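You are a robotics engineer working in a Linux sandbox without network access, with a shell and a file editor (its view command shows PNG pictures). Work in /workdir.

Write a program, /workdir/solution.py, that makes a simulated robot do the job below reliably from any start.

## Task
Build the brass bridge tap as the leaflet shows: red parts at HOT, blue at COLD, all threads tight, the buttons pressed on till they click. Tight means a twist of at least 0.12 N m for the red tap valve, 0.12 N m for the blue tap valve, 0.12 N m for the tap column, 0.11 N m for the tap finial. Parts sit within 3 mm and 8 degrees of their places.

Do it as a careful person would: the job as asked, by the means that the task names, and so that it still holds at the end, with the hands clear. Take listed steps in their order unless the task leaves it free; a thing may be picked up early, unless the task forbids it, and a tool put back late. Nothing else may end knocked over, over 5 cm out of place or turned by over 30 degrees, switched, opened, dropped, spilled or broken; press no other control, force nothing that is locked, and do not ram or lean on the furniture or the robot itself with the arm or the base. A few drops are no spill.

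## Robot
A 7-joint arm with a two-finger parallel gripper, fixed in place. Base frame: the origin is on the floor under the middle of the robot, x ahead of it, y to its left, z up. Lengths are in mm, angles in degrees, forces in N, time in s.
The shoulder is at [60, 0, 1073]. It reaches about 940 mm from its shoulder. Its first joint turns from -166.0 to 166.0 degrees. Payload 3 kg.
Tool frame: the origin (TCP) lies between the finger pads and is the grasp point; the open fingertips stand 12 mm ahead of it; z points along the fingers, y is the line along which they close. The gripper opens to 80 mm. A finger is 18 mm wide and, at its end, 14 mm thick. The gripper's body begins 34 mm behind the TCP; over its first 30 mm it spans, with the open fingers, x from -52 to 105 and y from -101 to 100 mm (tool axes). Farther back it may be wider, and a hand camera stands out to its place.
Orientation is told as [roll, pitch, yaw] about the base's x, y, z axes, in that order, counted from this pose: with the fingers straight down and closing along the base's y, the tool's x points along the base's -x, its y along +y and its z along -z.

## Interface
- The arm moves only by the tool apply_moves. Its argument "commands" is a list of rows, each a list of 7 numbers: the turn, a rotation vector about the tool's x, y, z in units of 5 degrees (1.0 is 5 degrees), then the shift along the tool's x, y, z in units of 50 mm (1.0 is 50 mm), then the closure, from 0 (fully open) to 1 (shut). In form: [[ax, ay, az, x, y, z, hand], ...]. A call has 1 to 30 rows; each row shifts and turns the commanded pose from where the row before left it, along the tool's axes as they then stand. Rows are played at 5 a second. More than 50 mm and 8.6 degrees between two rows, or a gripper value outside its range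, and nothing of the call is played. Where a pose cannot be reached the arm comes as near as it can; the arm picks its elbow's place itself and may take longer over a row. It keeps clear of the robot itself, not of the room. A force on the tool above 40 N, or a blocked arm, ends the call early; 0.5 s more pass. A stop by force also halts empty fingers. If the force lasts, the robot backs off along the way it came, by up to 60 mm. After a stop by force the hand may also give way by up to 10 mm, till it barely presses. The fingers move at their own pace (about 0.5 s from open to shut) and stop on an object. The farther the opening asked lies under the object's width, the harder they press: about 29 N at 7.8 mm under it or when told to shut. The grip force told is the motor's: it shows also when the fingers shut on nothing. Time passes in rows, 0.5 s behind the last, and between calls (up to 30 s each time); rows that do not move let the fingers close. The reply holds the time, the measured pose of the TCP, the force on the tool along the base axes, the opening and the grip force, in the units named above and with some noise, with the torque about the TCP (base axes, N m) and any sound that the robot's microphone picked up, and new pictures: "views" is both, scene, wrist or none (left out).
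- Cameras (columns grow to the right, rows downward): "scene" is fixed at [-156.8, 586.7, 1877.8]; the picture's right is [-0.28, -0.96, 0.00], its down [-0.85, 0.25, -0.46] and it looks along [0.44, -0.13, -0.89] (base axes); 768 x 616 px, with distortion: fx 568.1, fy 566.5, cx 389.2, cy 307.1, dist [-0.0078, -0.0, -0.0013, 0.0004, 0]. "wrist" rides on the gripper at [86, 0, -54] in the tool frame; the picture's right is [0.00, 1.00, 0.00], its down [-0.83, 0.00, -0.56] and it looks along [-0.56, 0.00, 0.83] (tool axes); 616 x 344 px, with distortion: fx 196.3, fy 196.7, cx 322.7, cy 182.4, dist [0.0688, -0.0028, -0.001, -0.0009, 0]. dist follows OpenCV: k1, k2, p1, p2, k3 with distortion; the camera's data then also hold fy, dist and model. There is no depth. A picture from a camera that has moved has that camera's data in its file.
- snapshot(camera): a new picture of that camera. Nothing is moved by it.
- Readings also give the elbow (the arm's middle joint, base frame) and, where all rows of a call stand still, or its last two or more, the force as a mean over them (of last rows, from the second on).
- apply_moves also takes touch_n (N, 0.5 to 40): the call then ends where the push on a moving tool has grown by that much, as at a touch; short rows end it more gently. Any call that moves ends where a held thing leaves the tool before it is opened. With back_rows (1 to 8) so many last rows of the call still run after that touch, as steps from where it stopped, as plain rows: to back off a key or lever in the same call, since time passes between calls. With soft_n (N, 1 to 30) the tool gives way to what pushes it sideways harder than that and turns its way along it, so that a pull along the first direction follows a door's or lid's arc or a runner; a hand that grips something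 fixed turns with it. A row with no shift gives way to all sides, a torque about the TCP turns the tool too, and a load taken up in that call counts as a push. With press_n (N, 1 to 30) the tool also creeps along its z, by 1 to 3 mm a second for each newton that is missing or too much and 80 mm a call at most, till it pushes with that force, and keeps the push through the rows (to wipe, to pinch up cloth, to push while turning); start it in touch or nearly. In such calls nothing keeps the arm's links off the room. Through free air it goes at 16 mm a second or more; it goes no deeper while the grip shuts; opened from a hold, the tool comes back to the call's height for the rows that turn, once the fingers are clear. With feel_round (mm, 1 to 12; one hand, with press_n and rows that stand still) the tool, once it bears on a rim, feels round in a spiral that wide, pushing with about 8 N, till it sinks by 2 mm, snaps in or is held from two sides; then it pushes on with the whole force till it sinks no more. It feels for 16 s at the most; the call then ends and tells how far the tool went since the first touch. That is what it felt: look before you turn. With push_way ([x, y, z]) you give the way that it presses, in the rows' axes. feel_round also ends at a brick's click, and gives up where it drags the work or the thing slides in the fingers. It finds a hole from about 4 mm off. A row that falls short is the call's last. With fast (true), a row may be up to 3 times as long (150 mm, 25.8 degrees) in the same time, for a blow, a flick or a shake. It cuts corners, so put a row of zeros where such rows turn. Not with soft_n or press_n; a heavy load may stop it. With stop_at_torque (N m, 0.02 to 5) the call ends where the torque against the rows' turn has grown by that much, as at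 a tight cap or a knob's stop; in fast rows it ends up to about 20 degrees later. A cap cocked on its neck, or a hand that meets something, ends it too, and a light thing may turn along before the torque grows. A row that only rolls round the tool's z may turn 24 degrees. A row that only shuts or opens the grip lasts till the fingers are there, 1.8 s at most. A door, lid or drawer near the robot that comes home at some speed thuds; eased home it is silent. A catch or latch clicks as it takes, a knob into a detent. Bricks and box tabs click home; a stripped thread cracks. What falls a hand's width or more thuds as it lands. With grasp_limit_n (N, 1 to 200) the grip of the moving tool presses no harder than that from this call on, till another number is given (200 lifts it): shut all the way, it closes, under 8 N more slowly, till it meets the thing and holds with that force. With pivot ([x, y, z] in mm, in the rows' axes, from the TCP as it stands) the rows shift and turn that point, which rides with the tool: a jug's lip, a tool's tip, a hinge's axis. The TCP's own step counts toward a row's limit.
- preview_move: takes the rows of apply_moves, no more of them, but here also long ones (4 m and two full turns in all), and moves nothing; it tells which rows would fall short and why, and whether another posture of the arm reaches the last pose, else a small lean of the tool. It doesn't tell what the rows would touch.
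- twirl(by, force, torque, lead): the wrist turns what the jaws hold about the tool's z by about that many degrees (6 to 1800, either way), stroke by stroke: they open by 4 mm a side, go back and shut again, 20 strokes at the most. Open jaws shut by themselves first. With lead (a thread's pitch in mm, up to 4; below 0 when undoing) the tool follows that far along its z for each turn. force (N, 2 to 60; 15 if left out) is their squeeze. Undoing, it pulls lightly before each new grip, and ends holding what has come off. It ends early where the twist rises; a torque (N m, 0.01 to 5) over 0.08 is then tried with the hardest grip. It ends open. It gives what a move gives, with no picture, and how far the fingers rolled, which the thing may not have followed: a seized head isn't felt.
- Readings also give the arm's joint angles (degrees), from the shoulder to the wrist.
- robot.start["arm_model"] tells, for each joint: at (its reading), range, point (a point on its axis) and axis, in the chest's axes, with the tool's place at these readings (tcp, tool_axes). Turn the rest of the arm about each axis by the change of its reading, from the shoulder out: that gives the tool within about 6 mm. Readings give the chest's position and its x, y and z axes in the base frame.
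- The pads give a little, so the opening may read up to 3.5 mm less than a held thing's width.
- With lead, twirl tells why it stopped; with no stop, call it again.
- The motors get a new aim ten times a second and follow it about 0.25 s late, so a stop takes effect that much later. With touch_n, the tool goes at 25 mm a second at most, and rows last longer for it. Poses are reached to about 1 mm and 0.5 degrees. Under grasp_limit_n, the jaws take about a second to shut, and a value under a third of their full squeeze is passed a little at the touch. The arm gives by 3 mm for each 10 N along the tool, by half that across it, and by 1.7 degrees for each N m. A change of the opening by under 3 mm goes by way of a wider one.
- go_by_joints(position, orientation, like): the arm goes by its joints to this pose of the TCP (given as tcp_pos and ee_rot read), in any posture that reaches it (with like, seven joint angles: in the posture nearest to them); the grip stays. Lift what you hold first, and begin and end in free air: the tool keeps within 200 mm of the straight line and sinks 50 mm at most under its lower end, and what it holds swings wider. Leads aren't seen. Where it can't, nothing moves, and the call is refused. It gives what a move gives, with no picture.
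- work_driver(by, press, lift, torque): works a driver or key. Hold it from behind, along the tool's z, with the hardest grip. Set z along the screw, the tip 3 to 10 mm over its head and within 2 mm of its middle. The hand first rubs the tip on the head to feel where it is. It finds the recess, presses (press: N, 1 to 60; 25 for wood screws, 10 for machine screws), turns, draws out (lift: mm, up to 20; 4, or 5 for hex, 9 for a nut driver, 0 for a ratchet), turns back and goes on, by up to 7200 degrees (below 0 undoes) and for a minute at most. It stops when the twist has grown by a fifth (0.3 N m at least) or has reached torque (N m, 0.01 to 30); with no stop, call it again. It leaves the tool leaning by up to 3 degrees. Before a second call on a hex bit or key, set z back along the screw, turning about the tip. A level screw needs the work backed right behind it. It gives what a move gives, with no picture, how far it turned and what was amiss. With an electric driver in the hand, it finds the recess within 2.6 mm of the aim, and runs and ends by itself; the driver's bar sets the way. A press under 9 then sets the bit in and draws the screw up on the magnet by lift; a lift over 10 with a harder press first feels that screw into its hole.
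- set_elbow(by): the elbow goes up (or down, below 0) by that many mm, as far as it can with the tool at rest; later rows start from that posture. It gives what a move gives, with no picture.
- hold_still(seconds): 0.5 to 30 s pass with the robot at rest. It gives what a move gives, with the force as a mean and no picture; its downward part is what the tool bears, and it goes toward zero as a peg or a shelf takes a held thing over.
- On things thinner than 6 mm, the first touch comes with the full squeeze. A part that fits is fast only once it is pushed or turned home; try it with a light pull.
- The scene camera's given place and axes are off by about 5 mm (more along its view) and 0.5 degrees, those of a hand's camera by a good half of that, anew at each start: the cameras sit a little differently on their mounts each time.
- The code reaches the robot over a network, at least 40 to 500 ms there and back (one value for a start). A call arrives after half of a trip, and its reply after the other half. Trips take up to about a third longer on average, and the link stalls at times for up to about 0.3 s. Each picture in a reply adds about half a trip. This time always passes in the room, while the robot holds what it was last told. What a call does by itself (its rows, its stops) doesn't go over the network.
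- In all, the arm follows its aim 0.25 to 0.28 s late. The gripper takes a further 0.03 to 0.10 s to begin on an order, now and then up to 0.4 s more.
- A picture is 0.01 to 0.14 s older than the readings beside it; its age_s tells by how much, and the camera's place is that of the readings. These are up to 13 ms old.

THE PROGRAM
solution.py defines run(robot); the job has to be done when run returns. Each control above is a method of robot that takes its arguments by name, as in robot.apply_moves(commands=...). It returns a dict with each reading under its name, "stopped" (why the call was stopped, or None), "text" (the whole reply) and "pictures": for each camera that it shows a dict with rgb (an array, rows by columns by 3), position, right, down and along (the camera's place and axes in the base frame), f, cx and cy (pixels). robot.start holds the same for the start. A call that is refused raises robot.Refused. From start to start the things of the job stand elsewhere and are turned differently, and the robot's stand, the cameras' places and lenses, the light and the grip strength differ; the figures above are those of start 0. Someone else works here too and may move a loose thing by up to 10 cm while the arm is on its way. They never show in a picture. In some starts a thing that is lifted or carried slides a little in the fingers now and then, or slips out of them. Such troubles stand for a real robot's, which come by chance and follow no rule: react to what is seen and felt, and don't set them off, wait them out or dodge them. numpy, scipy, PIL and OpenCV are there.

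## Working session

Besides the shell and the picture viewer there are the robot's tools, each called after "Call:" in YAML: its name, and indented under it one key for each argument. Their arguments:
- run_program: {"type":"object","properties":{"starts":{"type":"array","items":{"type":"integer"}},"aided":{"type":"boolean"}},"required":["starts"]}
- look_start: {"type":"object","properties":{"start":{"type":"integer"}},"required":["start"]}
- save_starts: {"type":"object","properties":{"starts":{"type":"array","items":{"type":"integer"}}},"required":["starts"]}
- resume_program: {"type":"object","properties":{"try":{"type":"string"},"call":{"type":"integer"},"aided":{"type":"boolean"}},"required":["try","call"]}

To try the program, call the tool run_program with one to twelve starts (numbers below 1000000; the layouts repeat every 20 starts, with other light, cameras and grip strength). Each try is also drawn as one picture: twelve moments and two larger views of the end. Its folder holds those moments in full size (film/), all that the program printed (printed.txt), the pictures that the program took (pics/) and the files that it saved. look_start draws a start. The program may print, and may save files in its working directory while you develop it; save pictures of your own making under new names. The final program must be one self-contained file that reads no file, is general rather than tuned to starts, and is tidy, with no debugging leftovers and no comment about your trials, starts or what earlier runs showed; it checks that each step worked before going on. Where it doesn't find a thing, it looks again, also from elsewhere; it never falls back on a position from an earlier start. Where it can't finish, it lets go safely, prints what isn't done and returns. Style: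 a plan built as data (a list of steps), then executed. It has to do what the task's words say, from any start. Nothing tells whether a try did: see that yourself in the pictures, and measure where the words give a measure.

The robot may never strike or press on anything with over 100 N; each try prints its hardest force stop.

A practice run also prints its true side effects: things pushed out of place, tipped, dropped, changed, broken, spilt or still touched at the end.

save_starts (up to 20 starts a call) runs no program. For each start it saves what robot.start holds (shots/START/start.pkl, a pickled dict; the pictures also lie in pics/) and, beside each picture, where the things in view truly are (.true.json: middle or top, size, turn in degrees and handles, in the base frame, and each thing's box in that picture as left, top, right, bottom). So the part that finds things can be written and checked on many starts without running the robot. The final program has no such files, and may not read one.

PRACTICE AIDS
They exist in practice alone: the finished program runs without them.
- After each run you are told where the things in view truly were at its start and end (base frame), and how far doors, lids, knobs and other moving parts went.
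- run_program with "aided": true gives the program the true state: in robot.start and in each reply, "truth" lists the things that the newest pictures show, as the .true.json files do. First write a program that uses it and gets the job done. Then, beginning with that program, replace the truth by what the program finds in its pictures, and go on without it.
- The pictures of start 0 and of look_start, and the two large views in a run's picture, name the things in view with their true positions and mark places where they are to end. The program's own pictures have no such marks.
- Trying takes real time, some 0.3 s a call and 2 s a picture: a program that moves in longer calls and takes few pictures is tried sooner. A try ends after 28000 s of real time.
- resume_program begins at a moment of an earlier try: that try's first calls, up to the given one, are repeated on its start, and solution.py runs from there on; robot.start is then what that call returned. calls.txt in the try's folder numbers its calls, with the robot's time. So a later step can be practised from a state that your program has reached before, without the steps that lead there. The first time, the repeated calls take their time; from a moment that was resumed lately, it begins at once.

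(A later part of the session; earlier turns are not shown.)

Call:
run_program:
  starts: [80,81,82,83,84,85,86,87,93,95,97,98]
  aided: true

```text
start 80: the program ran to its end; ended at 1427 s after 600 calls; force stops 1, the hardest at 40 N; side effects: none; picture: runs/027_start80/film.png
truly, at the start (base frame, mm): bridge tap body middle [494.0, 590.0, 949.0], turned -28.0 degrees; valve seat middle [435.0, 472.0, 910.0], turned -123.0 degrees; valve cover middle [404.0, 411.0, 917.0], turned -165.0 degrees; cross handle middle [589.0, 235.0, 924.0], turned -13.0 degrees; valve seat middle [186.0, 654.0, 928.0], turned 85.0 degrees; valve cover middle [426.0, 338.0, 917.0], turned 180.0 degrees; cross handle middle [694.0, 124.0, 912.0], turned -112.0 degrees; spout seal middle [501.0, 329.0, 920.0], turned -23.0 degrees; swan spout middle [661.0, 364.0, 948.0], turned 45.0 degrees; spout seal middle [598.0, 355.0, 920.0], turned -83.0 degrees; red tap valve middle [351.0, 477.0, 933.0], turned 7.0 degrees; red tap button middle [318.0, 669.0, 930.0], turned -117.0 degrees; blue tap valve middle [71.0, 733.0, 933.0], turned -81.0 degrees; blue tap button middle [245.0, 556.0, 912.0], turned -4.0 degrees; tap column middle [404.0, 778.0, 968.0], turned -138.0 degrees; tap finial middle [260.0, 841.0, 921.0], turned -107.0 degrees
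truly, at the end (base frame, mm): bridge tap body middle [494.0, 589.0, 949.0], turned -28.0 degrees; valve cover middle [570.0, 550.0, 1007.0], turned 155.0 degrees; cross handle middle [420.0, 630.0, 1029.0], turned 62.0 degrees; valve cover middle [419.0, 629.0, 1007.0], turned -125.0 degrees; cross handle middle [569.0, 550.0, 1029.0], turned -28.0 degrees; spout seal middle [495.0, 590.0, 1054.0], turned -77.0 degrees; swan spout middle [462.0, 529.0, 1093.0], turned -28.0 degrees; spout seal middle [494.0, 590.0, 1100.0], turned -37.0 degrees; red tap button middle [419.0, 629.0, 1045.0], turned -133.0 degrees; blue tap button middle [569.0, 550.0, 1045.0], turned -174.0 degrees; tap column middle [494.0, 589.0, 1050.0], turned 14.0 degrees; tap finial middle [494.0, 589.0, 1122.0], turned 148.0 degrees; parts block middle [220.0, 675.0, 913.0], turned -45.0 degrees; leaflet middle [645.0, 735.0, 1037.0], turned -45.0 degrees
blue button at COLD: the blue button slipped out of the fingers
spout at the middle post: the spout slipped out of the fingers
The tap is built.

start 81: the program ran to its end; ended at 1493 s after 582 calls; force stops 0; side effects: none; picture: runs/027_start81/film.png
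truly, at the start (base frame, mm): bridge tap body middle [233.0, 545.0, 949.0], turned -45.0 degrees; valve seat middle [50.0, 479.0, 910.0], turned -176.0 degrees; valve cover middle [188.0, 441.0, 917.0], turned 126.0 degrees; cross handle middle [390.0, 170.0, 919.0], turned 95.0 degrees; valve seat middle [116.0, 518.0, 910.0], turned 2.0 degrees; valve cover middle [406.0, 504.0, 917.0], turned 180.0 degrees; cross handle middle [547.0, 227.0, 912.0], turned -5.0 degrees; spout seal middle [211.0, 349.0, 908.0], turned -131.0 degrees; swan spout middle [316.0, 327.0, 944.0], turned 42.0 degrees; spout seal middle [351.0, 377.0, 920.0], turned -93.0 degrees; red tap valve middle [72.0, 542.0, 933.0], turned 65.0 degrees; red tap button middle [3.0, 689.0, 930.0], turned 44.0 degrees; blue tap valve middle [106.0, 768.0, 933.0], turned 160.0 degrees; blue tap button middle [-92.0, 764.0, 912.0], turned -60.0 degrees; tap column middle [17.0, 845.0, 968.0], turned -66.0 degrees; tap finial middle [97.0, 449.0, 921.0], turned -86.0 degrees
truly, at the end (base frame, mm): bridge tap body middle [233.0, 544.0, 949.0], turned -45.0 degrees; valve cover middle [173.0, 604.0, 1007.0], turned 100.0 degrees; cross handle middle [293.0, 484.0, 1029.0], turned 45.0 degrees; valve cover middle [293.0, 485.0, 1007.0], turned -45.0 degrees; cross handle middle [173.0, 604.0, 1029.0], turned 134.0 degrees; spout seal middle [233.0, 545.0, 1100.0], turned -163.0 degrees; swan spout middle [185.0, 495.0, 1093.0], turned -45.0 degrees; spout seal middle [233.0, 544.0, 1054.0], turned -102.0 degrees; red tap button middle [173.0, 604.0, 1045.0], turned 44.0 degrees; blue tap button middle [293.0, 484.0, 1045.0], turned -178.0 degrees; tap column middle [233.0, 544.0, 1050.0], turned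 -142.0 degrees; tap finial middle [233.0, 544.0, 1122.0], turned -82.0 degrees; leaflet middle [356.0, 777.0, 1037.0], turned -45.0 degrees; parts block middle [24.0, 660.0, 913.0], turned -45.0 degrees
cover at COLD: the cover slipped out of the fingers
finial at the middle post: the finial slipped out of the fingers
The tap is built.

start 82: the program ran to its end; ended at 1442 s after 585 calls; force stops 0; side effects: none; picture: runs/027_start82/film.png
truly, at the start (base frame, mm): bridge tap body middle [298.0, 523.0, 949.0], turned -41.0 degrees; valve seat middle [223.0, 779.0, 910.0], turned -58.0 degrees; valve cover middle [387.0, 265.0, 929.0], turned -83.0 degrees; cross handle middle [477.0, 233.0, 924.0], turned -30.0 degrees; valve seat middle [142.0, 838.0, 910.0], turned 96.0 degrees; valve cover middle [518.0, 487.0, 917.0], turned 10.0 degrees; cross handle middle [557.0, 80.0, 912.0], turned 164.0 degrees; spout seal middle [432.0, 306.0, 920.0], turned -133.0 degrees; swan spout middle [551.0, 330.0, 948.0], turned 48.0 degrees; spout seal middle [675.0, 264.0, 916.0], turned -114.0 degrees; red tap valve middle [183.0, 456.0, 933.0], turned -125.0 degrees; red tap button middle [121.0, 723.0, 930.0], turned -29.0 degrees; blue tap valve middle [315.0, 333.0, 933.0], turned 179.0 degrees; blue tap button middle [72.0, 591.0, 930.0], turned -83.0 degrees; tap column middle [-14.0, 753.0, 968.0], turned 77.0 degrees; tap finial middle [343.0, 663.0, 921.0], turned 139.0 degrees
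truly, at the end (base frame, mm): bridge tap body middle [297.0, 522.0, 949.0], turned -41.0 degrees; valve cover middle [361.0, 466.0, 1007.0], turned -35.0 degrees; cross handle middle [233.0, 578.0, 1029.0], turned -41.0 degrees; valve cover middle [233.0, 579.0, 1007.0], turned -5.0 degrees; cross handle middle [361.0, 466.0, 1029.0], turned -131.0 degrees; spout seal middle [298.0, 522.0, 1054.0], turned -24.0 degrees; swan spout middle [253.0, 470.0, 1093.0], turned -41.0 degrees; spout seal middle [298.0, 523.0, 1100.0], turned -81.0 degrees; red tap button middle [233.0, 578.0, 1045.0], turned -20.0 degrees; blue tap button middle [361.0, 466.0, 1045.0], turned 176.0 degrees; tap column middle [297.0, 522.0, 1050.0], turned 113.0 degrees; tap finial middle [297.0, 522.0, 1122.0], turned 72.0 degrees; parts board middle [515.0, 269.0, 924.0], turned -42.0 degrees; leaflet middle [464.0, 761.0, 1037.0], turned -46.0 degrees
seat at COLD: the seat slipped out of the fingers
red valve at HOT: the red valve slipped out of the fingers
blue button at COLD: the blue button slipped out of the fingers
finial at the middle post: the finial slipped out of the fingers
The tap is built.

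start 83: the program ran to its end; ended at 1230 s after 540 calls; force stops 0; side effects: none; picture: runs/027_start83/film.png
truly, at the start (base frame, mm): bridge tap body middle [580.0, 116.0, 949.0], turned 172.0 degrees; valve seat middle [598.0, 278.0, 928.0], turned -171.0 degrees; valve cover middle [650.0, -18.0, 917.0], turned -117.0 degrees; cross handle middle [462.0, -394.0, 912.0], turned 12.0 degrees; valve seat middle [655.0, 332.0, 910.0], turned -174.0 degrees; valve cover middle [660.0, -346.0, 924.0], turned -119.0 degrees; cross handle middle [580.0, -120.0, 924.0], turned 104.0 degrees; spout seal middle [512.0, -123.0, 920.0], turned -135.0 degrees; swan spout middle [420.0, -76.0, 929.0], turned 179.0 degrees; spout seal middle [773.0, -232.0, 908.0], turned 0.0 degrees; red tap valve middle [517.0, 441.0, 933.0], turned -72.0 degrees; red tap button middle [583.0, 226.0, 912.0], turned 65.0 degrees; blue tap valve middle [419.0, 257.0, 933.0], turned 19.0 degrees; blue tap button middle [543.0, 289.0, 930.0], turned -123.0 degrees; tap column middle [620.0, 472.0, 968.0], turned 51.0 degrees; tap finial middle [679.0, 232.0, 921.0], turned 85.0 degrees
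truly, at the end (base frame, mm): bridge tap body middle [579.0, 116.0, 949.0], turned 172.0 degrees; valve cover middle [663.0, 103.0, 1007.0], turned -82.0 degrees; cross handle middle [495.0, 128.0, 1029.0], turned -7.0 degrees; valve cover middle [495.0, 129.0, 1007.0], turned -39.0 degrees; cross handle middle [663.0, 103.0, 1029.0], turned 172.0 degrees; spout seal middle [579.0, 115.0, 1100.0], turned -93.0 degrees; swan spout middle [589.0, 184.0, 1093.0], turned 172.0 degrees; spout seal middle [579.0, 116.0, 1054.0], turned -51.0 degrees; red tap button middle [663.0, 103.0, 1045.0], turned 74.0 degrees; blue tap button middle [495.0, 128.0, 1045.0], turned -131.0 degrees; tap column middle [579.0, 116.0, 1050.0], turned 162.0 degrees; tap finial middle [579.0, 116.0, 1122.0], turned 122.0 degrees; parts block middle [550.0, 320.0, 913.0], turned -90.0 degrees
blue valve at COLD: the blue valve slipped out of the fingers
pinch blue valve
cover at COLD: the cover slipped out of the fingers
The tap is built.

start 84: the program ran to its end; ended at 1282 s after 564 calls; force stops 0; side effects: none; picture: runs/027_start84/film.png
truly, at the start (base frame, mm): bridge tap body middle [358.0, 534.0, 949.0], turned -53.0 degrees; valve seat middle [217.0, 532.0, 910.0], turned -140.0 degrees; valve cover middle [655.0, 421.0, 917.0], turned -95.0 degrees; cross handle middle [260.0, 451.0, 912.0], turned 47.0 degrees; valve seat middle [339.0, 754.0, 910.0], turned 40.0 degrees; valve cover middle [499.0, 320.0, 929.0], turned -125.0 degrees; cross handle middle [492.0, 221.0, 924.0], turned -2.0 degrees; spout seal middle [693.0, 272.0, 917.0], turned 84.0 degrees; swan spout middle [573.0, 355.0, 948.0], turned 51.0 degrees; spout seal middle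 [329.0, 358.0, 908.0], turned -90.0 degrees; red tap valve middle [297.0, 789.0, 933.0], turned 81.0 degrees; red tap button middle [131.0, 735.0, 930.0], turned -41.0 degrees; blue tap valve middle [486.0, 613.0, 933.0], turned -44.0 degrees; blue tap button middle [111.0, 654.0, 930.0], turned -175.0 degrees; tap column middle [20.0, 724.0, 968.0], turned -106.0 degrees; tap finial middle [209.0, 486.0, 921.0], turned -41.0 degrees
truly, at the end (base frame, mm): bridge tap body middle [358.0, 534.0, 949.0], turned -53.0 degrees; valve cover middle [307.0, 603.0, 1007.0], turned -125.0 degrees; cross handle middle [409.0, 466.0, 1029.0], turned 37.0 degrees; valve cover middle [408.0, 466.0, 1007.0], turned -129.0 degrees; cross handle middle [307.0, 602.0, 1029.0], turned 36.0 degrees; spout seal middle [358.0, 534.0, 1100.0], turned 164.0 degrees; swan spout middle [303.0, 493.0, 1093.0], turned -53.0 degrees; spout seal middle [358.0, 534.0, 1054.0], turned -45.0 degrees; red tap button middle [307.0, 602.0, 1045.0], turned -64.0 degrees; blue tap button middle [409.0, 466.0, 1045.0], turned 157.0 degrees; tap column middle [358.0, 534.0, 1050.0], turned 7.0 degrees; tap finial middle [358.0, 534.0, 1122.0], turned -23.0 degrees; parts block middle [163.0, 686.0, 913.0], turned -45.0 degrees; parts board middle [541.0, 291.0, 924.0], turned -39.0 degrees; leaflet middle [546.0, 752.0, 1037.0], turned -45.0 degrees
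seal at the middle post: the seal slipped out of the fingers
seal at the middle post: the fingers closed to 20 mm on the seal
spout at the middle post: the spout slipped out of the fingers
The tap is built.

start 85: the program ran to its end; ended at 1699 s after 752 calls; force stops 0; side effects: none; picture: runs/027_start85/film.png
truly, at the start (base frame, mm): bridge tap body middle [584.0, 185.0, 949.0], turned -39.0 degrees; valve seat middle [239.0, 322.0, 910.0], turned -53.0 degrees; valve cover middle [511.0, -33.0, 917.0], turned -134.0 degrees; cross handle middle [708.0, -18.0, 924.0], turned -126.0 degrees; valve seat middle [411.0, 347.0, 928.0], turned 70.0 degrees; valve cover middle [793.0, -263.0, 917.0], turned 34.0 degrees; cross handle middle [705.0, -228.0, 916.0], turned 56.0 degrees; spout seal middle [392.0, 82.0, 908.0], turned 156.0 degrees; swan spout middle [823.0, 34.0, 929.0], turned 27.0 degrees; spout seal middle [786.0, -171.0, 920.0], turned -124.0 degrees; red tap valve middle [442.0, 121.0, 933.0], turned 125.0 degrees; red tap button middle [450.0, 289.0, 914.0], turned -134.0 degrees; blue tap valve middle [395.0, 496.0, 933.0], turned -169.0 degrees; blue tap button middle [316.0, 298.0, 930.0], turned 78.0 degrees; tap column middle [354.0, 180.0, 968.0], turned -5.0 degrees; tap finial middle [200.0, 351.0, 921.0], turned -114.0 degrees
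truly, at the end (base frame, mm): bridge tap body middle [583.0, 184.0, 949.0], turned -39.0 degrees; valve cover middle [518.0, 237.0, 1007.0], turned -64.0 degrees; cross handle middle [518.0, 237.0, 1029.0], turned -129.0 degrees; valve cover middle [648.0, 129.0, 1007.0], turned 127.0 degrees; cross handle middle [649.0, 130.0, 1029.0], turned 49.0 degrees; spout seal middle [584.0, 184.0, 1100.0], turned -144.0 degrees; swan spout middle [541.0, 129.0, 1093.0], turned -38.0 degrees; spout seal middle [584.0, 184.0, 1054.0], turned -41.0 degrees; red tap button middle [518.0, 238.0, 1045.0], turned 96.0 degrees; blue tap button middle [649.0, 130.0, 1045.0], turned 59.0 degrees; tap column middle [583.0, 184.0, 1050.0], turned -86.0 degrees; tap finial middle [583.0, 184.0, 1122.0], turned -164.0 degrees; leaflet middle [658.0, 382.0, 1037.0], turned -43.0 degrees; parts block middle [328.0, 311.0, 913.0], turned -44.0 degrees
column at the middle post: the column slipped out of the fingers
column at the middle post: the column slipped out of the fingers
finial at the middle post: the finial slipped out of the fingers
finial at the middle post: the finial slipped out of the fingers
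pinch finial
The tap is built.

start 86: the program ran to its end; ended at 1348 s after 615 calls; force stops 0; side effects: none; picture: runs/027_start86/film.png
truly, at the start (base frame, mm): bridge tap body middle [414.0, 584.0, 949.0], turned -64.0 degrees; valve seat middle [283.0, 643.0, 910.0], turned 135.0 degrees; valve cover middle [317.0, 384.0, 917.0], turned 96.0 degrees; cross handle middle [363.0, 279.0, 912.0], turned 94.0 degrees; valve seat middle [86.0, 581.0, 910.0], turned -160.0 degrees; valve cover middle [657.0, 394.0, 917.0], turned 30.0 degrees; cross handle middle [542.0, 153.0, 924.0], turned -3.0 degrees; spout seal middle [701.0, 159.0, 908.0], turned -108.0 degrees; swan spout middle [578.0, 350.0, 948.0], turned 47.0 degrees; spout seal middle [513.0, 258.0, 920.0], turned -144.0 degrees; red tap valve middle [340.0, 468.0, 933.0], turned 167.0 degrees; red tap button middle [129.0, 849.0, 912.0], turned -178.0 degrees; blue tap valve middle [268.0, 763.0, 933.0], turned -71.0 degrees; blue tap button middle [100.0, 793.0, 912.0], turned 148.0 degrees; tap column middle [115.0, 539.0, 968.0], turned -167.0 degrees; tap finial middle [270.0, 474.0, 921.0], turned -77.0 degrees
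truly, at the end (base frame, mm): bridge tap body middle [414.0, 584.0, 949.0], turned -64.0 degrees; valve cover middle [450.0, 508.0, 1007.0], turned 123.0 degrees; cross handle middle [376.0, 661.0, 1029.0], turned 116.0 degrees; valve cover middle [377.0, 660.0, 1007.0], turned 9.0 degrees; cross handle middle [450.0, 507.0, 1029.0], turned 26.0 degrees; spout seal middle [414.0, 584.0, 1054.0], turned -149.0 degrees; swan spout middle [369.0, 531.0, 1091.0], turned -40.0 degrees; spout seal middle [414.0, 584.0, 1101.0], turned -171.0 degrees; red tap button middle [376.0, 660.0, 1045.0], turned 109.0 degrees; blue tap button middle [451.0, 507.0, 1045.0], turned -167.0 degrees; tap column middle [414.0, 584.0, 1050.0], turned -66.0 degrees; tap finial middle [316.0, 634.0, 915.0], turned -2.0 degrees; parts block middle [163.0, 686.0, 913.0], turned -45.0 degrees; leaflet middle [515.0, 780.0, 1037.0], turned -45.0 degrees
seat at HOT: the finial slipped out of the fingers
seat at HOT: the seat slipped out of the fingers
seat at HOT: the seat slipped out of the fingers
handle at HOT: the handle slipped out of the fingers
finial at the middle post: the finial slipped out of the fingers
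pinch finial
finial at the middle post: the finial slipped out of the fingers
finial at the middle post: there is no way to grasp the finial
finial at the middle post: there is no way to grasp the finial
finial at the middle post: there is no way to grasp the finial
finial at the middle post: there is no way to grasp the finial
finial at the middle post: there is no way to grasp the finial
finial at the middle post: there is no way to grasp the finial
finial at the middle post: there is no way to grasp the finial
finial at the middle post: there is no way to grasp the finial
finial at the middle post: there is no way to grasp the finial
finial at the middle post: there is no way to grasp the finial
finial at the middle post: there is no way to grasp the finial
finial at the middle post: there is no way to grasp the finial
finial at the middle post: there is no way to grasp the finial
finial at the middle post: there is no way to grasp the finial
Giving up: the finial at the middle post does not come right
Not done: spout at the middle post, finial at the middle post

start 87: the program ran to its end; ended at 1250 s after 515 calls; force stops 0; side effects: none; picture: runs/027_start87/film.png
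truly, at the start (base frame, mm): bridge tap body middle [617.0, 141.0, 949.0], turned 86.0 degrees; valve seat middle [524.0, 321.0, 928.0], turned -67.0 degrees; valve cover middle [470.0, -330.0, 917.0], turned 108.0 degrees; cross handle middle [491.0, 64.0, 912.0], turned 30.0 degrees; valve seat middle [493.0, 246.0, 910.0], turned -157.0 degrees; valve cover middle [693.0, -170.0, 920.0], turned 159.0 degrees; cross handle middle [550.0, -349.0, 912.0], turned 60.0 degrees; spout seal middle [434.0, -48.0, 908.0], turned 145.0 degrees; swan spout middle [714.0, -87.0, 929.0], turned 1.0 degrees; spout seal middle [634.0, -309.0, 915.0], turned 49.0 degrees; red tap valve middle [608.0, 556.0, 933.0], turned -151.0 degrees; red tap button middle [617.0, 491.0, 912.0], turned 101.0 degrees; blue tap valve middle [506.0, 557.0, 933.0], turned 105.0 degrees; blue tap button middle [570.0, 336.0, 930.0], turned -12.0 degrees; tap column middle [426.0, 450.0, 968.0], turned 173.0 degrees; tap finial middle [564.0, 421.0, 939.0], turned -20.0 degrees
truly, at the end (base frame, mm): bridge tap body middle [617.0, 141.0, 949.0], turned 86.0 degrees; valve cover middle [611.0, 56.0, 1007.0], turned -147.0 degrees; cross handle middle [611.0, 56.0, 1029.0], turned -4.0 degrees; valve cover middle [623.0, 226.0, 1007.0], turned -26.0 degrees; cross handle middle [623.0, 226.0, 1029.0], turned 176.0 degrees; spout seal middle [616.0, 141.0, 1054.0], turned -163.0 degrees; swan spout middle [685.0, 136.0, 1093.0], turned 85.0 degrees; spout seal middle [616.0, 141.0, 1100.0], turned 107.0 degrees; red tap button middle [611.0, 56.0, 1045.0], turned -8.0 degrees; blue tap button middle [623.0, 226.0, 1045.0], turned -6.0 degrees; tap column middle [617.0, 141.0, 1050.0],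 turned -101.0 degrees; tap finial middle [617.0, 141.0, 1122.0], turned 6.0 degrees; leaflet middle [857.0, 127.0, 1037.0], turned -88.0 degrees; parts board middle [555.0, -175.0, 924.0], turned -90.0 degrees
handle at COLD: the handle slipped out of the fingers
column at the middle post: the column slipped out of the fingers
The tap is built.

start 93: the program ran to its end; ended at 1491 s after 615 calls; force stops 0; side effects: none; picture: runs/027_start93/film.png
truly, at the start (base frame, mm): bridge tap body middle [650.0, 120.0, 949.0], turned -90.0 degrees; valve seat middle [561.0, 223.0, 910.0], turned 98.0 degrees; valve cover middle [510.0, 104.0, 917.0], turned -111.0 degrees; cross handle middle [523.0, -347.0, 912.0], turned 169.0 degrees; valve seat middle [725.0, 316.0, 910.0], turned -107.0 degrees; valve cover middle [763.0, -164.0, 917.0], turned 99.0 degrees; cross handle middle [673.0, -326.0, 912.0], turned 139.0 degrees; spout seal middle [486.0, -218.0, 908.0], turned 114.0 degrees; swan spout middle [752.0, 139.0, 929.0], turned -173.0 degrees; spout seal middle [739.0, -71.0, 908.0], turned -130.0 degrees; red tap valve middle [523.0, 47.0, 933.0], turned 133.0 degrees; red tap button middle [695.0, 421.0, 930.0], turned -52.0 degrees; blue tap valve middle [616.0, 512.0, 933.0], turned 64.0 degrees; blue tap button middle [611.0, 456.0, 912.0], turned -74.0 degrees; tap column middle [509.0, 187.0, 968.0], turned -104.0 degrees; tap finial middle [749.0, 397.0, 921.0], turned 83.0 degrees
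truly, at the end (base frame, mm): bridge tap body middle [650.0, 120.0, 949.0], turned -90.0 degrees; valve cover middle [650.0, 204.0, 1007.0], turned -79.0 degrees; cross handle middle [650.0, 35.0, 1029.0], turned 180.0 degrees; valve cover middle [650.0, 36.0, 1007.0], turned 174.0 degrees; cross handle middle [650.0, 205.0, 1029.0], turned 180.0 degrees; spout seal middle [651.0, 120.0, 1100.0], turned 53.0 degrees; swan spout middle [582.0, 121.0, 1093.0], turned -90.0 degrees; spout seal middle [651.0, 120.0, 1054.0], turned -151.0 degrees; red tap button middle [650.0, 205.0, 1045.0], turned -34.0 degrees; blue tap button middle [650.0, 35.0, 1045.0], turned -173.0 degrees; tap column middle [650.0, 120.0, 1050.0], turned 29.0 degrees; tap finial middle [650.0, 120.0, 1122.0], turned 176.0 degrees; parts board middle [605.0, -175.0, 924.0], turned -90.0 degrees; leaflet middle [913.0, 128.0, 1037.0], turned -89.0 degrees
seat at COLD: the seat slipped out of the fingers
red valve at HOT: the red valve slipped out of the fingers
pinch red valve
The tap is built.

start 95: the program ran to its end; ended at 1492 s after 677 calls; force stops 0; side effects: none; picture: runs/027_start95/film.png
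truly, at the start (base frame, mm): bridge tap body middle [375.0, 474.0, 949.0], turned -45.0 degrees; valve seat middle [163.0, 559.0, 928.0], turned -42.0 degrees; valve cover middle [542.0, 401.0, 923.0], turned -62.0 degrees; cross handle middle [523.0, 493.0, 912.0], turned -106.0 degrees; valve seat middle [76.0, 700.0, 910.0], turned -136.0 degrees; valve cover middle [350.0, 364.0, 917.0], turned 88.0 degrees; cross handle middle [480.0, 200.0, 924.0], turned -69.0 degrees; spout seal middle [533.0, 120.0, 920.0], turned -2.0 degrees; swan spout middle [695.0, 319.0, 929.0], turned 56.0 degrees; spout seal middle [714.0, 123.0, 908.0], turned 40.0 degrees; red tap valve middle [297.0, 653.0, 933.0], turned 122.0 degrees; red tap button middle [109.0, 708.0, 912.0], turned -35.0 degrees; blue tap valve middle [389.0, 623.0, 933.0], turned 102.0 degrees; blue tap button middle [140.0, 608.0, 930.0], turned 70.0 degrees; tap column middle [230.0, 826.0, 968.0], turned 48.0 degrees; tap finial middle [261.0, 438.0, 921.0], turned 30.0 degrees
truly, at the end (base frame, mm): bridge tap body middle [374.0, 473.0, 949.0], turned -45.0 degrees; valve cover middle [435.0, 413.0, 1007.0], turned -133.0 degrees; cross handle middle [435.0, 413.0, 1029.0], turned -135.0 degrees; valve cover middle [315.0, 533.0, 1007.0], turned 78.0 degrees; cross handle middle [314.0, 533.0, 1029.0], turned -44.0 degrees; spout seal middle [375.0, 474.0, 1100.0], turned -37.0 degrees; swan spout middle [326.0, 424.0, 1093.0], turned -45.0 degrees; spout seal middle [374.0, 474.0, 1054.0], turned 23.0 degrees; red tap button middle [314.0, 533.0, 1045.0], turned -49.0 degrees; blue tap button middle [435.0, 413.0, 1045.0], turned 66.0 degrees; tap column middle [374.0, 473.0, 1050.0],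 turned 96.0 degrees; tap finial middle [374.0, 473.0, 1122.0], turned -103.0 degrees; parts block middle [147.0, 595.0, 913.0], turned -40.0 degrees; leaflet middle [578.0, 662.0, 1037.0], turned -45.0 degrees
blue button at COLD: the blue button slipped out of the fingers
pinch blue button
seal at the middle post: the seal slipped out of the fingers
The tap is built.

start 97: the program ran to its end; ended at 1483 s after 620 calls; force stops 0; side effects: none; picture: runs/027_start97/film.png
truly, at the start (base frame, mm): bridge tap body middle [326.0, 572.0, 949.0], turned -45.0 degrees; valve seat middle [128.0, 595.0, 910.0], turned -88.0 degrees; valve cover middle [412.0, 366.0, 929.0], turned -22.0 degrees; cross handle middle [619.0, 186.0, 912.0], turned 157.0 degrees; valve seat middle [89.0, 703.0, 928.0], turned -109.0 degrees; valve cover middle [274.0, 473.0, 917.0], turned -109.0 degrees; cross handle middle [480.0, 304.0, 924.0], turned -10.0 degrees; spout seal middle [498.0, 387.0, 920.0], turned 60.0 degrees; swan spout middle [661.0, 372.0, 943.0], turned -4.0 degrees; spout seal middle [471.0, 579.0, 908.0], turned 77.0 degrees; red tap valve middle [150.0, 535.0, 933.0], turned 149.0 degrees; red tap button middle [94.0, 828.0, 912.0], turned -99.0 degrees; blue tap valve middle [432.0, 617.0, 933.0], turned 173.0 degrees; blue tap button middle [-16.0, 699.0, 912.0], turned -28.0 degrees; tap column middle [325.0, 717.0, 968.0], turned 123.0 degrees; tap finial middle [279.0, 758.0, 915.0], turned 13.0 degrees
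truly, at the end (base frame, mm): bridge tap body middle [326.0, 572.0, 949.0], turned -45.0 degrees; valve cover middle [385.0, 512.0, 1007.0], turned 17.0 degrees; cross handle middle [386.0, 512.0, 1029.0], turned 136.0 degrees; valve cover middle [266.0, 632.0, 1007.0], turned -136.0 degrees; cross handle middle [266.0, 632.0, 1029.0], turned 44.0 degrees; spout seal middle [326.0, 572.0, 1054.0], turned 94.0 degrees; swan spout middle [278.0, 523.0, 1093.0], turned -45.0 degrees; spout seal middle [326.0, 572.0, 1100.0], turned 61.0 degrees; red tap button middle [266.0, 632.0, 1045.0], turned -48.0 degrees; blue tap button middle [386.0, 512.0, 1045.0], turned -44.0 degrees; tap column middle [326.0, 572.0, 1050.0], turned -44.0 degrees; tap finial middle [326.0, 572.0, 1122.0], turned 52.0 degrees; parts board middle [530.0, 378.0, 924.0], turned -47.0 degrees; leaflet middle [537.0, 759.0, 1037.0], turned -42.0 degrees
red valve at HOT: the red valve slipped out of the fingers
seal at the middle post: the seal slipped out of the fingers
The tap is built.

start 98: the program ran to its end; ended at 1095 s after 479 calls; force stops 0; side effects: none; picture: runs/027_start98/film.png
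truly, at the start (base frame, mm): bridge tap body middle [678.0, 108.0, 949.0], turned 94.0 degrees; valve seat middle [533.0, 160.0, 910.0], turned 84.0 degrees; valve cover middle [521.0, -344.0, 917.0], turned -2.0 degrees; cross handle middle [478.0, 65.0, 912.0], turned -123.0 degrees; valve seat middle [685.0, 415.0, 910.0], turned -177.0 degrees; valve cover middle [694.0, -121.0, 917.0], turned -150.0 degrees; cross handle middle [461.0, -233.0, 924.0], turned -18.0 degrees; spout seal middle [454.0, -97.0, 920.0], turned -148.0 degrees; swan spout middle [606.0, -162.0, 948.0], turned 1.0 degrees; spout seal middle [442.0, -166.0, 920.0], turned 112.0 degrees; red tap valve middle [709.0, 335.0, 933.0], turned -18.0 degrees; red tap button middle [665.0, 342.0, 912.0], turned -12.0 degrees; blue tap valve middle [449.0, 506.0, 933.0], turned -90.0 degrees; blue tap button middle [587.0, 363.0, 930.0], turned 87.0 degrees; tap column middle [522.0, 502.0, 968.0], turned 125.0 degrees; tap finial middle [514.0, 232.0, 921.0], turned -78.0 degrees
truly, at the end (base frame, mm): bridge tap body middle [677.0, 108.0, 949.0], turned 95.0 degrees; valve cover middle [671.0, 192.0, 1007.0], turned 11.0 degrees; cross handle middle [670.0, 192.0, 1029.0], turned -85.0 degrees; valve cover middle [684.0, 24.0, 1007.0], turned -164.0 degrees; cross handle middle [684.0, 23.0, 1029.0], turned 5.0 degrees; spout seal middle [677.0, 108.0, 1054.0], turned 172.0 degrees; swan spout middle [745.0, 113.0, 1093.0], turned 94.0 degrees; spout seal middle [676.0, 108.0, 1100.0], turned 75.0 degrees; red tap button middle [684.0, 23.0, 1045.0], turned 6.0 degrees; blue tap button middle [670.0, 192.0, 1045.0], turned 39.0 degrees; tap column middle [677.0, 108.0, 1050.0], turned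 -127.0 degrees; tap finial middle [677.0, 108.0, 1122.0], turned -62.0 degrees; leaflet middle [872.0, 105.0, 1037.0], turned -90.0 degrees; parts block middle [550.0, 370.0, 913.0], turned -90.0 degrees
cover at HOT: the cover slipped out of the fingers
finial at the middle post: the finial slipped out of the fingers
The tap is built.
```

```bash
cd /workdir; L=$(grep -n "passed its limit" runs/027_start80/trace.txt | head -1 | cut -d: -f1); sed -n "$((L-14)),$((L+6))p" runs/027_start80/trace.txt | cut -c1-260; echo; grep -n "leant\|hardest press" runs/027*/trace.txt | awk -F: '!s[$1]++' | cut -c1-250; grep -c "set_el" runs/027*/trace.txt
```

```text
160 apply_ comma=2 t=356.9 p=[72.0,736.4,961.3] r=[0.0,-0.2,30.7] F=[-0.6,0.1,-0.3] T=[0.0,-0.03,-0.01] w=39.9 g=0.0
161 apply_ comma=4 touch=4 t=358.6 p=[71.9,733.4,940.3] r=[0.1,0.2,30.7] F=[0.2,0.9,-0.2] T=[-0.02,0.0,-0.01] w=39.9 g=0.2
162 apply_ comma=4 touch=4 t=360.2 p=[70.4,734.0,931.5] r=[0.1,0.2,30.7] F=[-0.2,-0.1,0.5] T=[0.01,0.01,0.0] w=39.9 g=0.0
163 apply_ comma=2 t=361.4 p=[71.5,732.9,930.5] r=[-0.1,-0.3,30.7] F=[1.0,1.1,0.7] T=[0.0,0.0,0.01] w=39.9 g=0.1
164 apply_ comma=2 t=362.9 p=[71.5,732.9,930.4] r=[-0.1,-0.3,30.7] F=[0.2,0.1,0.2] T=[-0.02,-0.02,-0.01] w=23.9 g=33.6 mean force: [-0.11, -0.13, 0.04]
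165 apply_ comma=2 t=364.1 p=[71.5,733.0,930.4] r=[-0.1,-0.3,30.7] F=[-0.9,0.7,-0.4] T=[-0.01,0.0,-0.01] w=23.9 g=32.7 mean force: [-0.15, -0.08, -0.23]
166 apply_ comma=5 t=365.9 p=[72.4,731.7,974.4] r=[-0.1,-0.2,30.7] F=[0.3,1.0,-0.2] T=[0.02,0.0,0.01] w=23.9 g=33.4
# < pick held p=[-0.4,0.,26.5] tilt=[0.,0.,0.] w=23.9 cpu=0.0
167 apply_ comma=17 t=370.1 p=[567.4,553.5,1041.3] r=[0.1,0.0,77.0] F=[-0.7,0.0,-1.1] T=[0.01,0.01,0.0] w=23.9 g=33.2
168 snapshot {'camera': 'wrist'} 
# < measure_held held p=[-0.5,0.,26.5] tilt=[0.,-0.1,0.] cpu=0.1
# < track_tap True p=[494.5,590.5,904.] yaw=-27.70 cpu=0.0
169 apply_ comma=4 touch=4 t=372.3 p=[570.3,548.8,1025.6] r=[0.2,0.0,77.5] F=[-0.4,0.4,-0.2] T=[0.01,0.02,0.02] w=23.9 g=33.3
170 apply_ comma=2 t=373.5 p=[569.8,551.0,1025.2] r=[-0.2,0.2,77.1] F=[0.9,-0.6,-1.0] T=[0.01,-0.03,-0.01] w=23.9 g=33.1
171 apply_ comma=6 touch=5 t=375.1 p=[569.6,550.9,1018.7] r=[0.2,0.3,77.1] F=[-1.1,-1.1,-2.0] T=[0.02,0.05,-0.01] w=23.6 g=31.8 stopped in row 4: the force on the tool passed its limit at 40 N (the readings are from after the stop); the commanded pose is now t
# < lower True foot=88.2 cpu=0.0
172 twirl by=1800 force=18 torqu=0.2 lead=2.0 t=436.9 p=[569.1,550.3,1014.8] r=[-0.6,0.7,-53.8] F=[0.1,0.9,0.3] T=[-0.03,0.01,0.03] w=37.4 g=0.1 mean force: [0.07, 0.06, -0.1] fingers rolled: 1030.0 strokes: 7
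173 twirl by=1800 force=18 torqu=0.2 lead=2.0 t=465.6 p=[569.4,549.9,1014.6] r=[0.4,0.0,55.1] F=[-0.7,0.8,-0.7] T=[0.01,0.01,-0.04] w=34.1 g=0.1 mean force: [0.2, -0.26, -0.08] fingers rolled: 64.0 strokes: 4 stopped: the twist at the wrist rose to the torque 
174 apply_ comma=5 t=467.4 p=[570.1,551.0,1045.4] r=[0.4,0.0,55.2] F=[-0.3,-0.7,-0.4] T=[-0.02,0.02,0.01] w=34.1 g=0.2
175 snapshot {'camera': 'wrist'} 
# < track_tap True p=[495.1,589.8,904.] yaw=-27.72 cpu=0.1

runs/027_start80/trace.txt:2
runs/027_start81/trace.txt:2
runs/027_start82/trace.txt:1
runs/027_start83/trace.txt:0
runs/027_start84/trace.txt:1
runs/027_start85/trace.txt:4
runs/027_start86/trace.txt:2
runs/027_start87/trace.txt:0
runs/027_start93/trace.txt:2
runs/027_start95/trace.txt:4
runs/027_start97/trace.txt:3
runs/027_start98/trace.txt:2
```

```bash
cd /workdir && L=$(grep -n "DROP finial" runs/027_start86/trace.txt | head -1 | cut -d: -f1); sed -n "$((L-3)),$((L+95))p" runs/027_start86/trace.txt | grep -v snapshot | sed 's/ T=\[[^]]*\]//' | cut -c1-220
```

```text
529 apply_ comma=5 t=1179.2 p=[199.7,472.9,964.9] r=[-0.1,0.3,55.4] F=[-0.1,-0.6,-0.3] w=25.0 g=36.4
# < pick held p=[-0.2,0.,15.4] tilt=[0.,0.,0.] w=25.0 cpu=0.1
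530 apply_ comma=9 t=1181.9 p=[365.7,558.3,1166.6] r=[-0.1,-0.1,78.8] F=[-0.6,-0.1,0.5] w=25.0 g=36.5
# DROP finial [1.8,-54.2,262.6]
531 apply_ comma=2 t=1183.1 p=[364.9,558.4,1178.5] r=[8.8,-4.9,78.5] F=[0.9,0.0,-0.6] w=25.0 g=36.8
532 apply_ comma=4 t=1184.8 p=[404.4,576.9,1168.6] r=[0.2,0.2,84.7] F=[0.0,0.4,-0.2] w=44.9 g=0.1 heard: thud
533 apply_ comma=2 t=1186.2 p=[404.4,576.8,1168.6] r=[0.1,0.2,84.7] F=[0.5,0.1,0.1] w=0.0 g=29.0 mean force: [0.07, 0.23, -0.14]
# PRINT finial at the middle post: the finial slipped out of the fingers
534 apply_ comma=2 t=1187.6 p=[412.5,575.5,1186.3] r=[0.1,0.1,84.7] F=[0.5,-0.1,-0.1] w=79.5 g=0.0
536 apply_ comma=6 t=1190.1 p=[369.7,645.8,1190.6] r=[0.1,-0.2,58.5] F=[-0.8,-0.5,0.0] w=79.5 g=0.1
# < track_tap True p=[413.6,583.8,904.] yaw=-63.94 cpu=0.1
# < track_tap True p=[413.7,583.8,904.] yaw=-63.94 cpu=0.1
# < gauge finial at the middle post None views=2 cpu=0.2
# > look_about [404.4,576.8,1168.6]
538 apply_ comma=6 t=1193.2 p=[249.6,620.5,1145.5] r=[0.1,-0.2,58.5] F=[0.5,-0.9,-1.3] w=79.5 g=0.0
540 apply_ comma=11 t=1196.7 p=[479.0,394.8,1119.8] r=[-0.1,-19.6,59.4] F=[0.6,-0.1,0.6] w=79.5 g=0.1
# < look_about [] cpu=0.6
542 apply_ comma=12 t=1201.0 p=[240.9,593.7,1086.8] r=[-0.2,0.1,127.8] F=[-0.7,0.7,0.1] w=79.5 g=0.1
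543 apply_ comma=12 touch=6 t=1205.8 p=[238.6,594.5,991.5] r=[-0.3,0.0,127.7] F=[0.3,0.0,0.8] w=79.5 g=0.1
545 apply_ comma=1 t=1207.4 p=[239.7,594.4,1008.0] r=[-0.2,0.0,127.7] F=[0.3,0.9,0.0] w=79.5 g=0.0
546 apply_ comma=7 t=1209.6 p=[273.5,634.0,1019.7] r=[0.2,-0.1,157.6] F=[0.5,0.5,-0.5] w=79.5 g=0.1
# < inspect finial c=[313.7,618.2,914.5] tilt=105 m=0.41 err=[0.7,0.2,-0.5] truetilt=105 cpu=1.0
# > shift finial
# > pick finial cost=104.9 open=41.88047139280863 lean=44
# PRINT pinch finial
548 apply_ comma=9 t=1214.5 p=[295.3,613.4,950.9] r=[-0.5,44.1,-168.6] F=[-0.2,-0.4,0.9] w=41.5 g=0.1
549 apply_ comma=4 touch=4 t=1216.4 p=[306.3,615.5,930.4] r=[0.3,43.9,-168.2] F=[0.6,0.4,0.8] w=41.5 g=0.1
550 apply_ comma=3 touch=4 t=1217.8 p=[308.0,615.4,923.3] r=[0.3,43.9,-168.2] F=[-0.5,-0.8,0.2] w=41.5 g=0.1
551 apply_ comma=2 t=1219.2 p=[304.7,615.0,927.4] r=[0.0,44.1,-168.0] F=[-5.4,-4.7,9.0] w=15.3 g=37.1 mean force: [-3.91, -3.72, 6.3]
552 apply_ comma=2 t=1220.5 p=[304.6,615.1,927.4] r=[0.0,44.1,-168.0] F=[-5.7,-5.0,8.0] w=15.3 g=37.1 mean force: [-5.88, -5.02, 8.16]
553 apply_ comma=5 t=1222.0 p=[307.5,614.8,943.6] r=[0.5,44.1,-167.6] F=[-0.7,-0.5,0.9] w=0.1 g=28.9 stopped in row 4: the held thing left the tool; the commanded pose is now the measured one
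# PRINT finial at the middle post: the finial slipped out of the fingers
# > look_about [307.5,614.8,943.6]
554 apply_ comma=1 t=1223.2 p=[307.6,613.9,957.6] r=[0.6,44.0,-167.5] F=[-0.9,0.7,-0.7] w=0.1 g=28.8
555 apply_ comma=6 t=1225.2 p=[256.6,604.8,1084.5] r=[0.6,44.0,-167.6] F=[0.4,-1.0,0.4] w=79.7 g=0.1
557 apply_ comma=10 t=1228.7 p=[246.3,719.5,1078.9] r=[0.0,0.0,-141.9] F=[-0.4,0.6,-0.2] w=79.7 g=0.1
# < look_about [] cpu=1.1
559 apply_ comma=5 t=1232.1 p=[249.9,675.6,996.4] r=[-0.1,0.1,-142.0] F=[-0.3,-0.1,0.0] w=79.7 g=0.1
561 apply_ comma=11 t=1235.6 p=[275.7,650.3,1016.8] r=[0.1,0.0,157.8] F=[-0.5,0.3,-0.1] w=79.7 g=0.1
# < inspect finial c=[316.3,633.,914.5] tilt=105 m=0.45 err=[0.3,-1.,-0.5] truetilt=105 cpu=1.0
# > shift finial
# PRINT finial at the middle post: there is no way to grasp the finial
563 apply_ comma=2 t=1240.1 p=[275.6,648.7,1017.5] r=[0.1,0.0,157.9] F=[-0.4,0.6,0.2] w=79.7 g=0.1
565 apply_ comma=11 t=1243.7 p=[251.7,675.0,992.8] r=[0.1,0.1,-142.1] F=[0.6,-0.2,0.9] w=79.7 g=0.1
# < inspect finial c=[316.4,633.2,914.5] tilt=105 m=0.43 err=[0.4,-0.8,-0.5] truetilt=105 cpu=1.1
# > shift finial
# PRINT finial at the middle post: there is no way to grasp the finial
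567 apply_ comma=2 t=1248.4 p=[250.8,674.6,994.2] r=[0.1,0.1,-142.1] F=[-0.6,-0.5,-0.1] w=79.7 g=0.0
569 apply_ comma=11 t=1252.0 p=[276.4,649.7,1016.9] r=[0.0,-0.4,158.1] F=[-0.6,0.4,1.1] w=79.7 g=0.1
# < inspect finial c=[316.5,633.3,914.5] tilt=105 m=0.42 err=[0.5,-0.7,-0.5] truetilt=105 cpu=1.1
# > shift finial
# PRINT finial at the middle post: there is no way to grasp the finial
571 apply_ comma=2 t=1256.5 p=[277.1,649.8,1017.8] r=[0.0,-0.4,158.2] F=[0.3,-0.1,-0.5] w=79.7 g=0.1
573 apply_ comma=11 t=1260.0 p=[250.1,675.2,994.0] r=[0.3,0.0,-142.1] F=[-0.1,0.4,1.3] w=79.7 g=0.1
# < inspect finial c=[316.3,633.2,914.5] tilt=105 m=0.43 err=[0.3,-0.8,-0.5] truetilt=105 cpu=1.1
# > shift finial
# PRINT finial at the middle post: there is no way to grasp the finial
575 apply_ comma=2 t=1264.6 p=[251.4,675.0,992.8] r=[0.3,0.0,-142.2] F=[-0.6,1.0,0.6] w=79.7 g=0.0
577 apply_ comma=11 t=1268.2 p=[275.5,648.9,1017.8] r=[-0.1,-0.4,157.9] F=[-0.1,-0.1,-0.5] w=79.7 g=0.1
# < inspect finial c=[316.3,633.1,914.5] tilt=105 m=0.44 err=[0.3,-0.9,-0.5] truetilt=105 cpu=1.0
# > shift finial
# PRINT finial at the middle post: there is no way to grasp the finial
579 apply_ comma=2 t=1272.5 p=[276.3,647.9,1018.0] r=[-0.1,-0.4,158.0] F=[0.8,-0.2,0.4] w=79.7 g=0.0
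581 apply_ comma=11 t=1276.1 p=[251.2,676.4,993.0] r=[0.2,0.3,-142.0] F=[0.7,-0.1,0.5] w=79.7 g=0.0
# < inspect finial c=[316.6,633.2,914.5] tilt=105 m=0.40 err=[0.6,-0.8,-0.5] truetilt=105 cpu=1.1
# > shift finial
# PRINT finial at the middle post: there is no way to grasp the finial
583 apply_ comma=2 t=1280.7 p=[250.3,674.2,993.2] r=[0.2,0.3,-142.1] F=[-0.4,-0.3,-0.1] w=79.7 g=0.1
585 apply_ comma=11 t=1284.3 p=[276.4,649.7,1018.0] r=[0.2,-0.1,157.9] F=[0.0,-0.8,-0.4] w=79.7 g=0.1
# < inspect finial c=[316.2,633.3,914.5] tilt=105 m=0.42 err=[0.2,-0.7,-0.5] truetilt=105 cpu=1.0
# > shift finial
# PRINT finial at the middle post: there is no way to grasp the finial
587 apply_ comma=2 t=1288.9 p=[276.4,649.7,1018.0] r=[0.2,-0.1,158.0] F=[0.2,0.3,-0.2] w=79.7 g=0.0
589 apply_ comma=11 t=1292.4 p=[250.3,675.3,993.7] r=[0.0,0.1,-142.3] F=[0.2,-0.4,0.1] w=79.7 g=0.0
# < inspect finial c=[316.3,633.,914.5] tilt=105 m=0.38 err=[0.3,-1.,-0.5] truetilt=105 cpu=1.1
```

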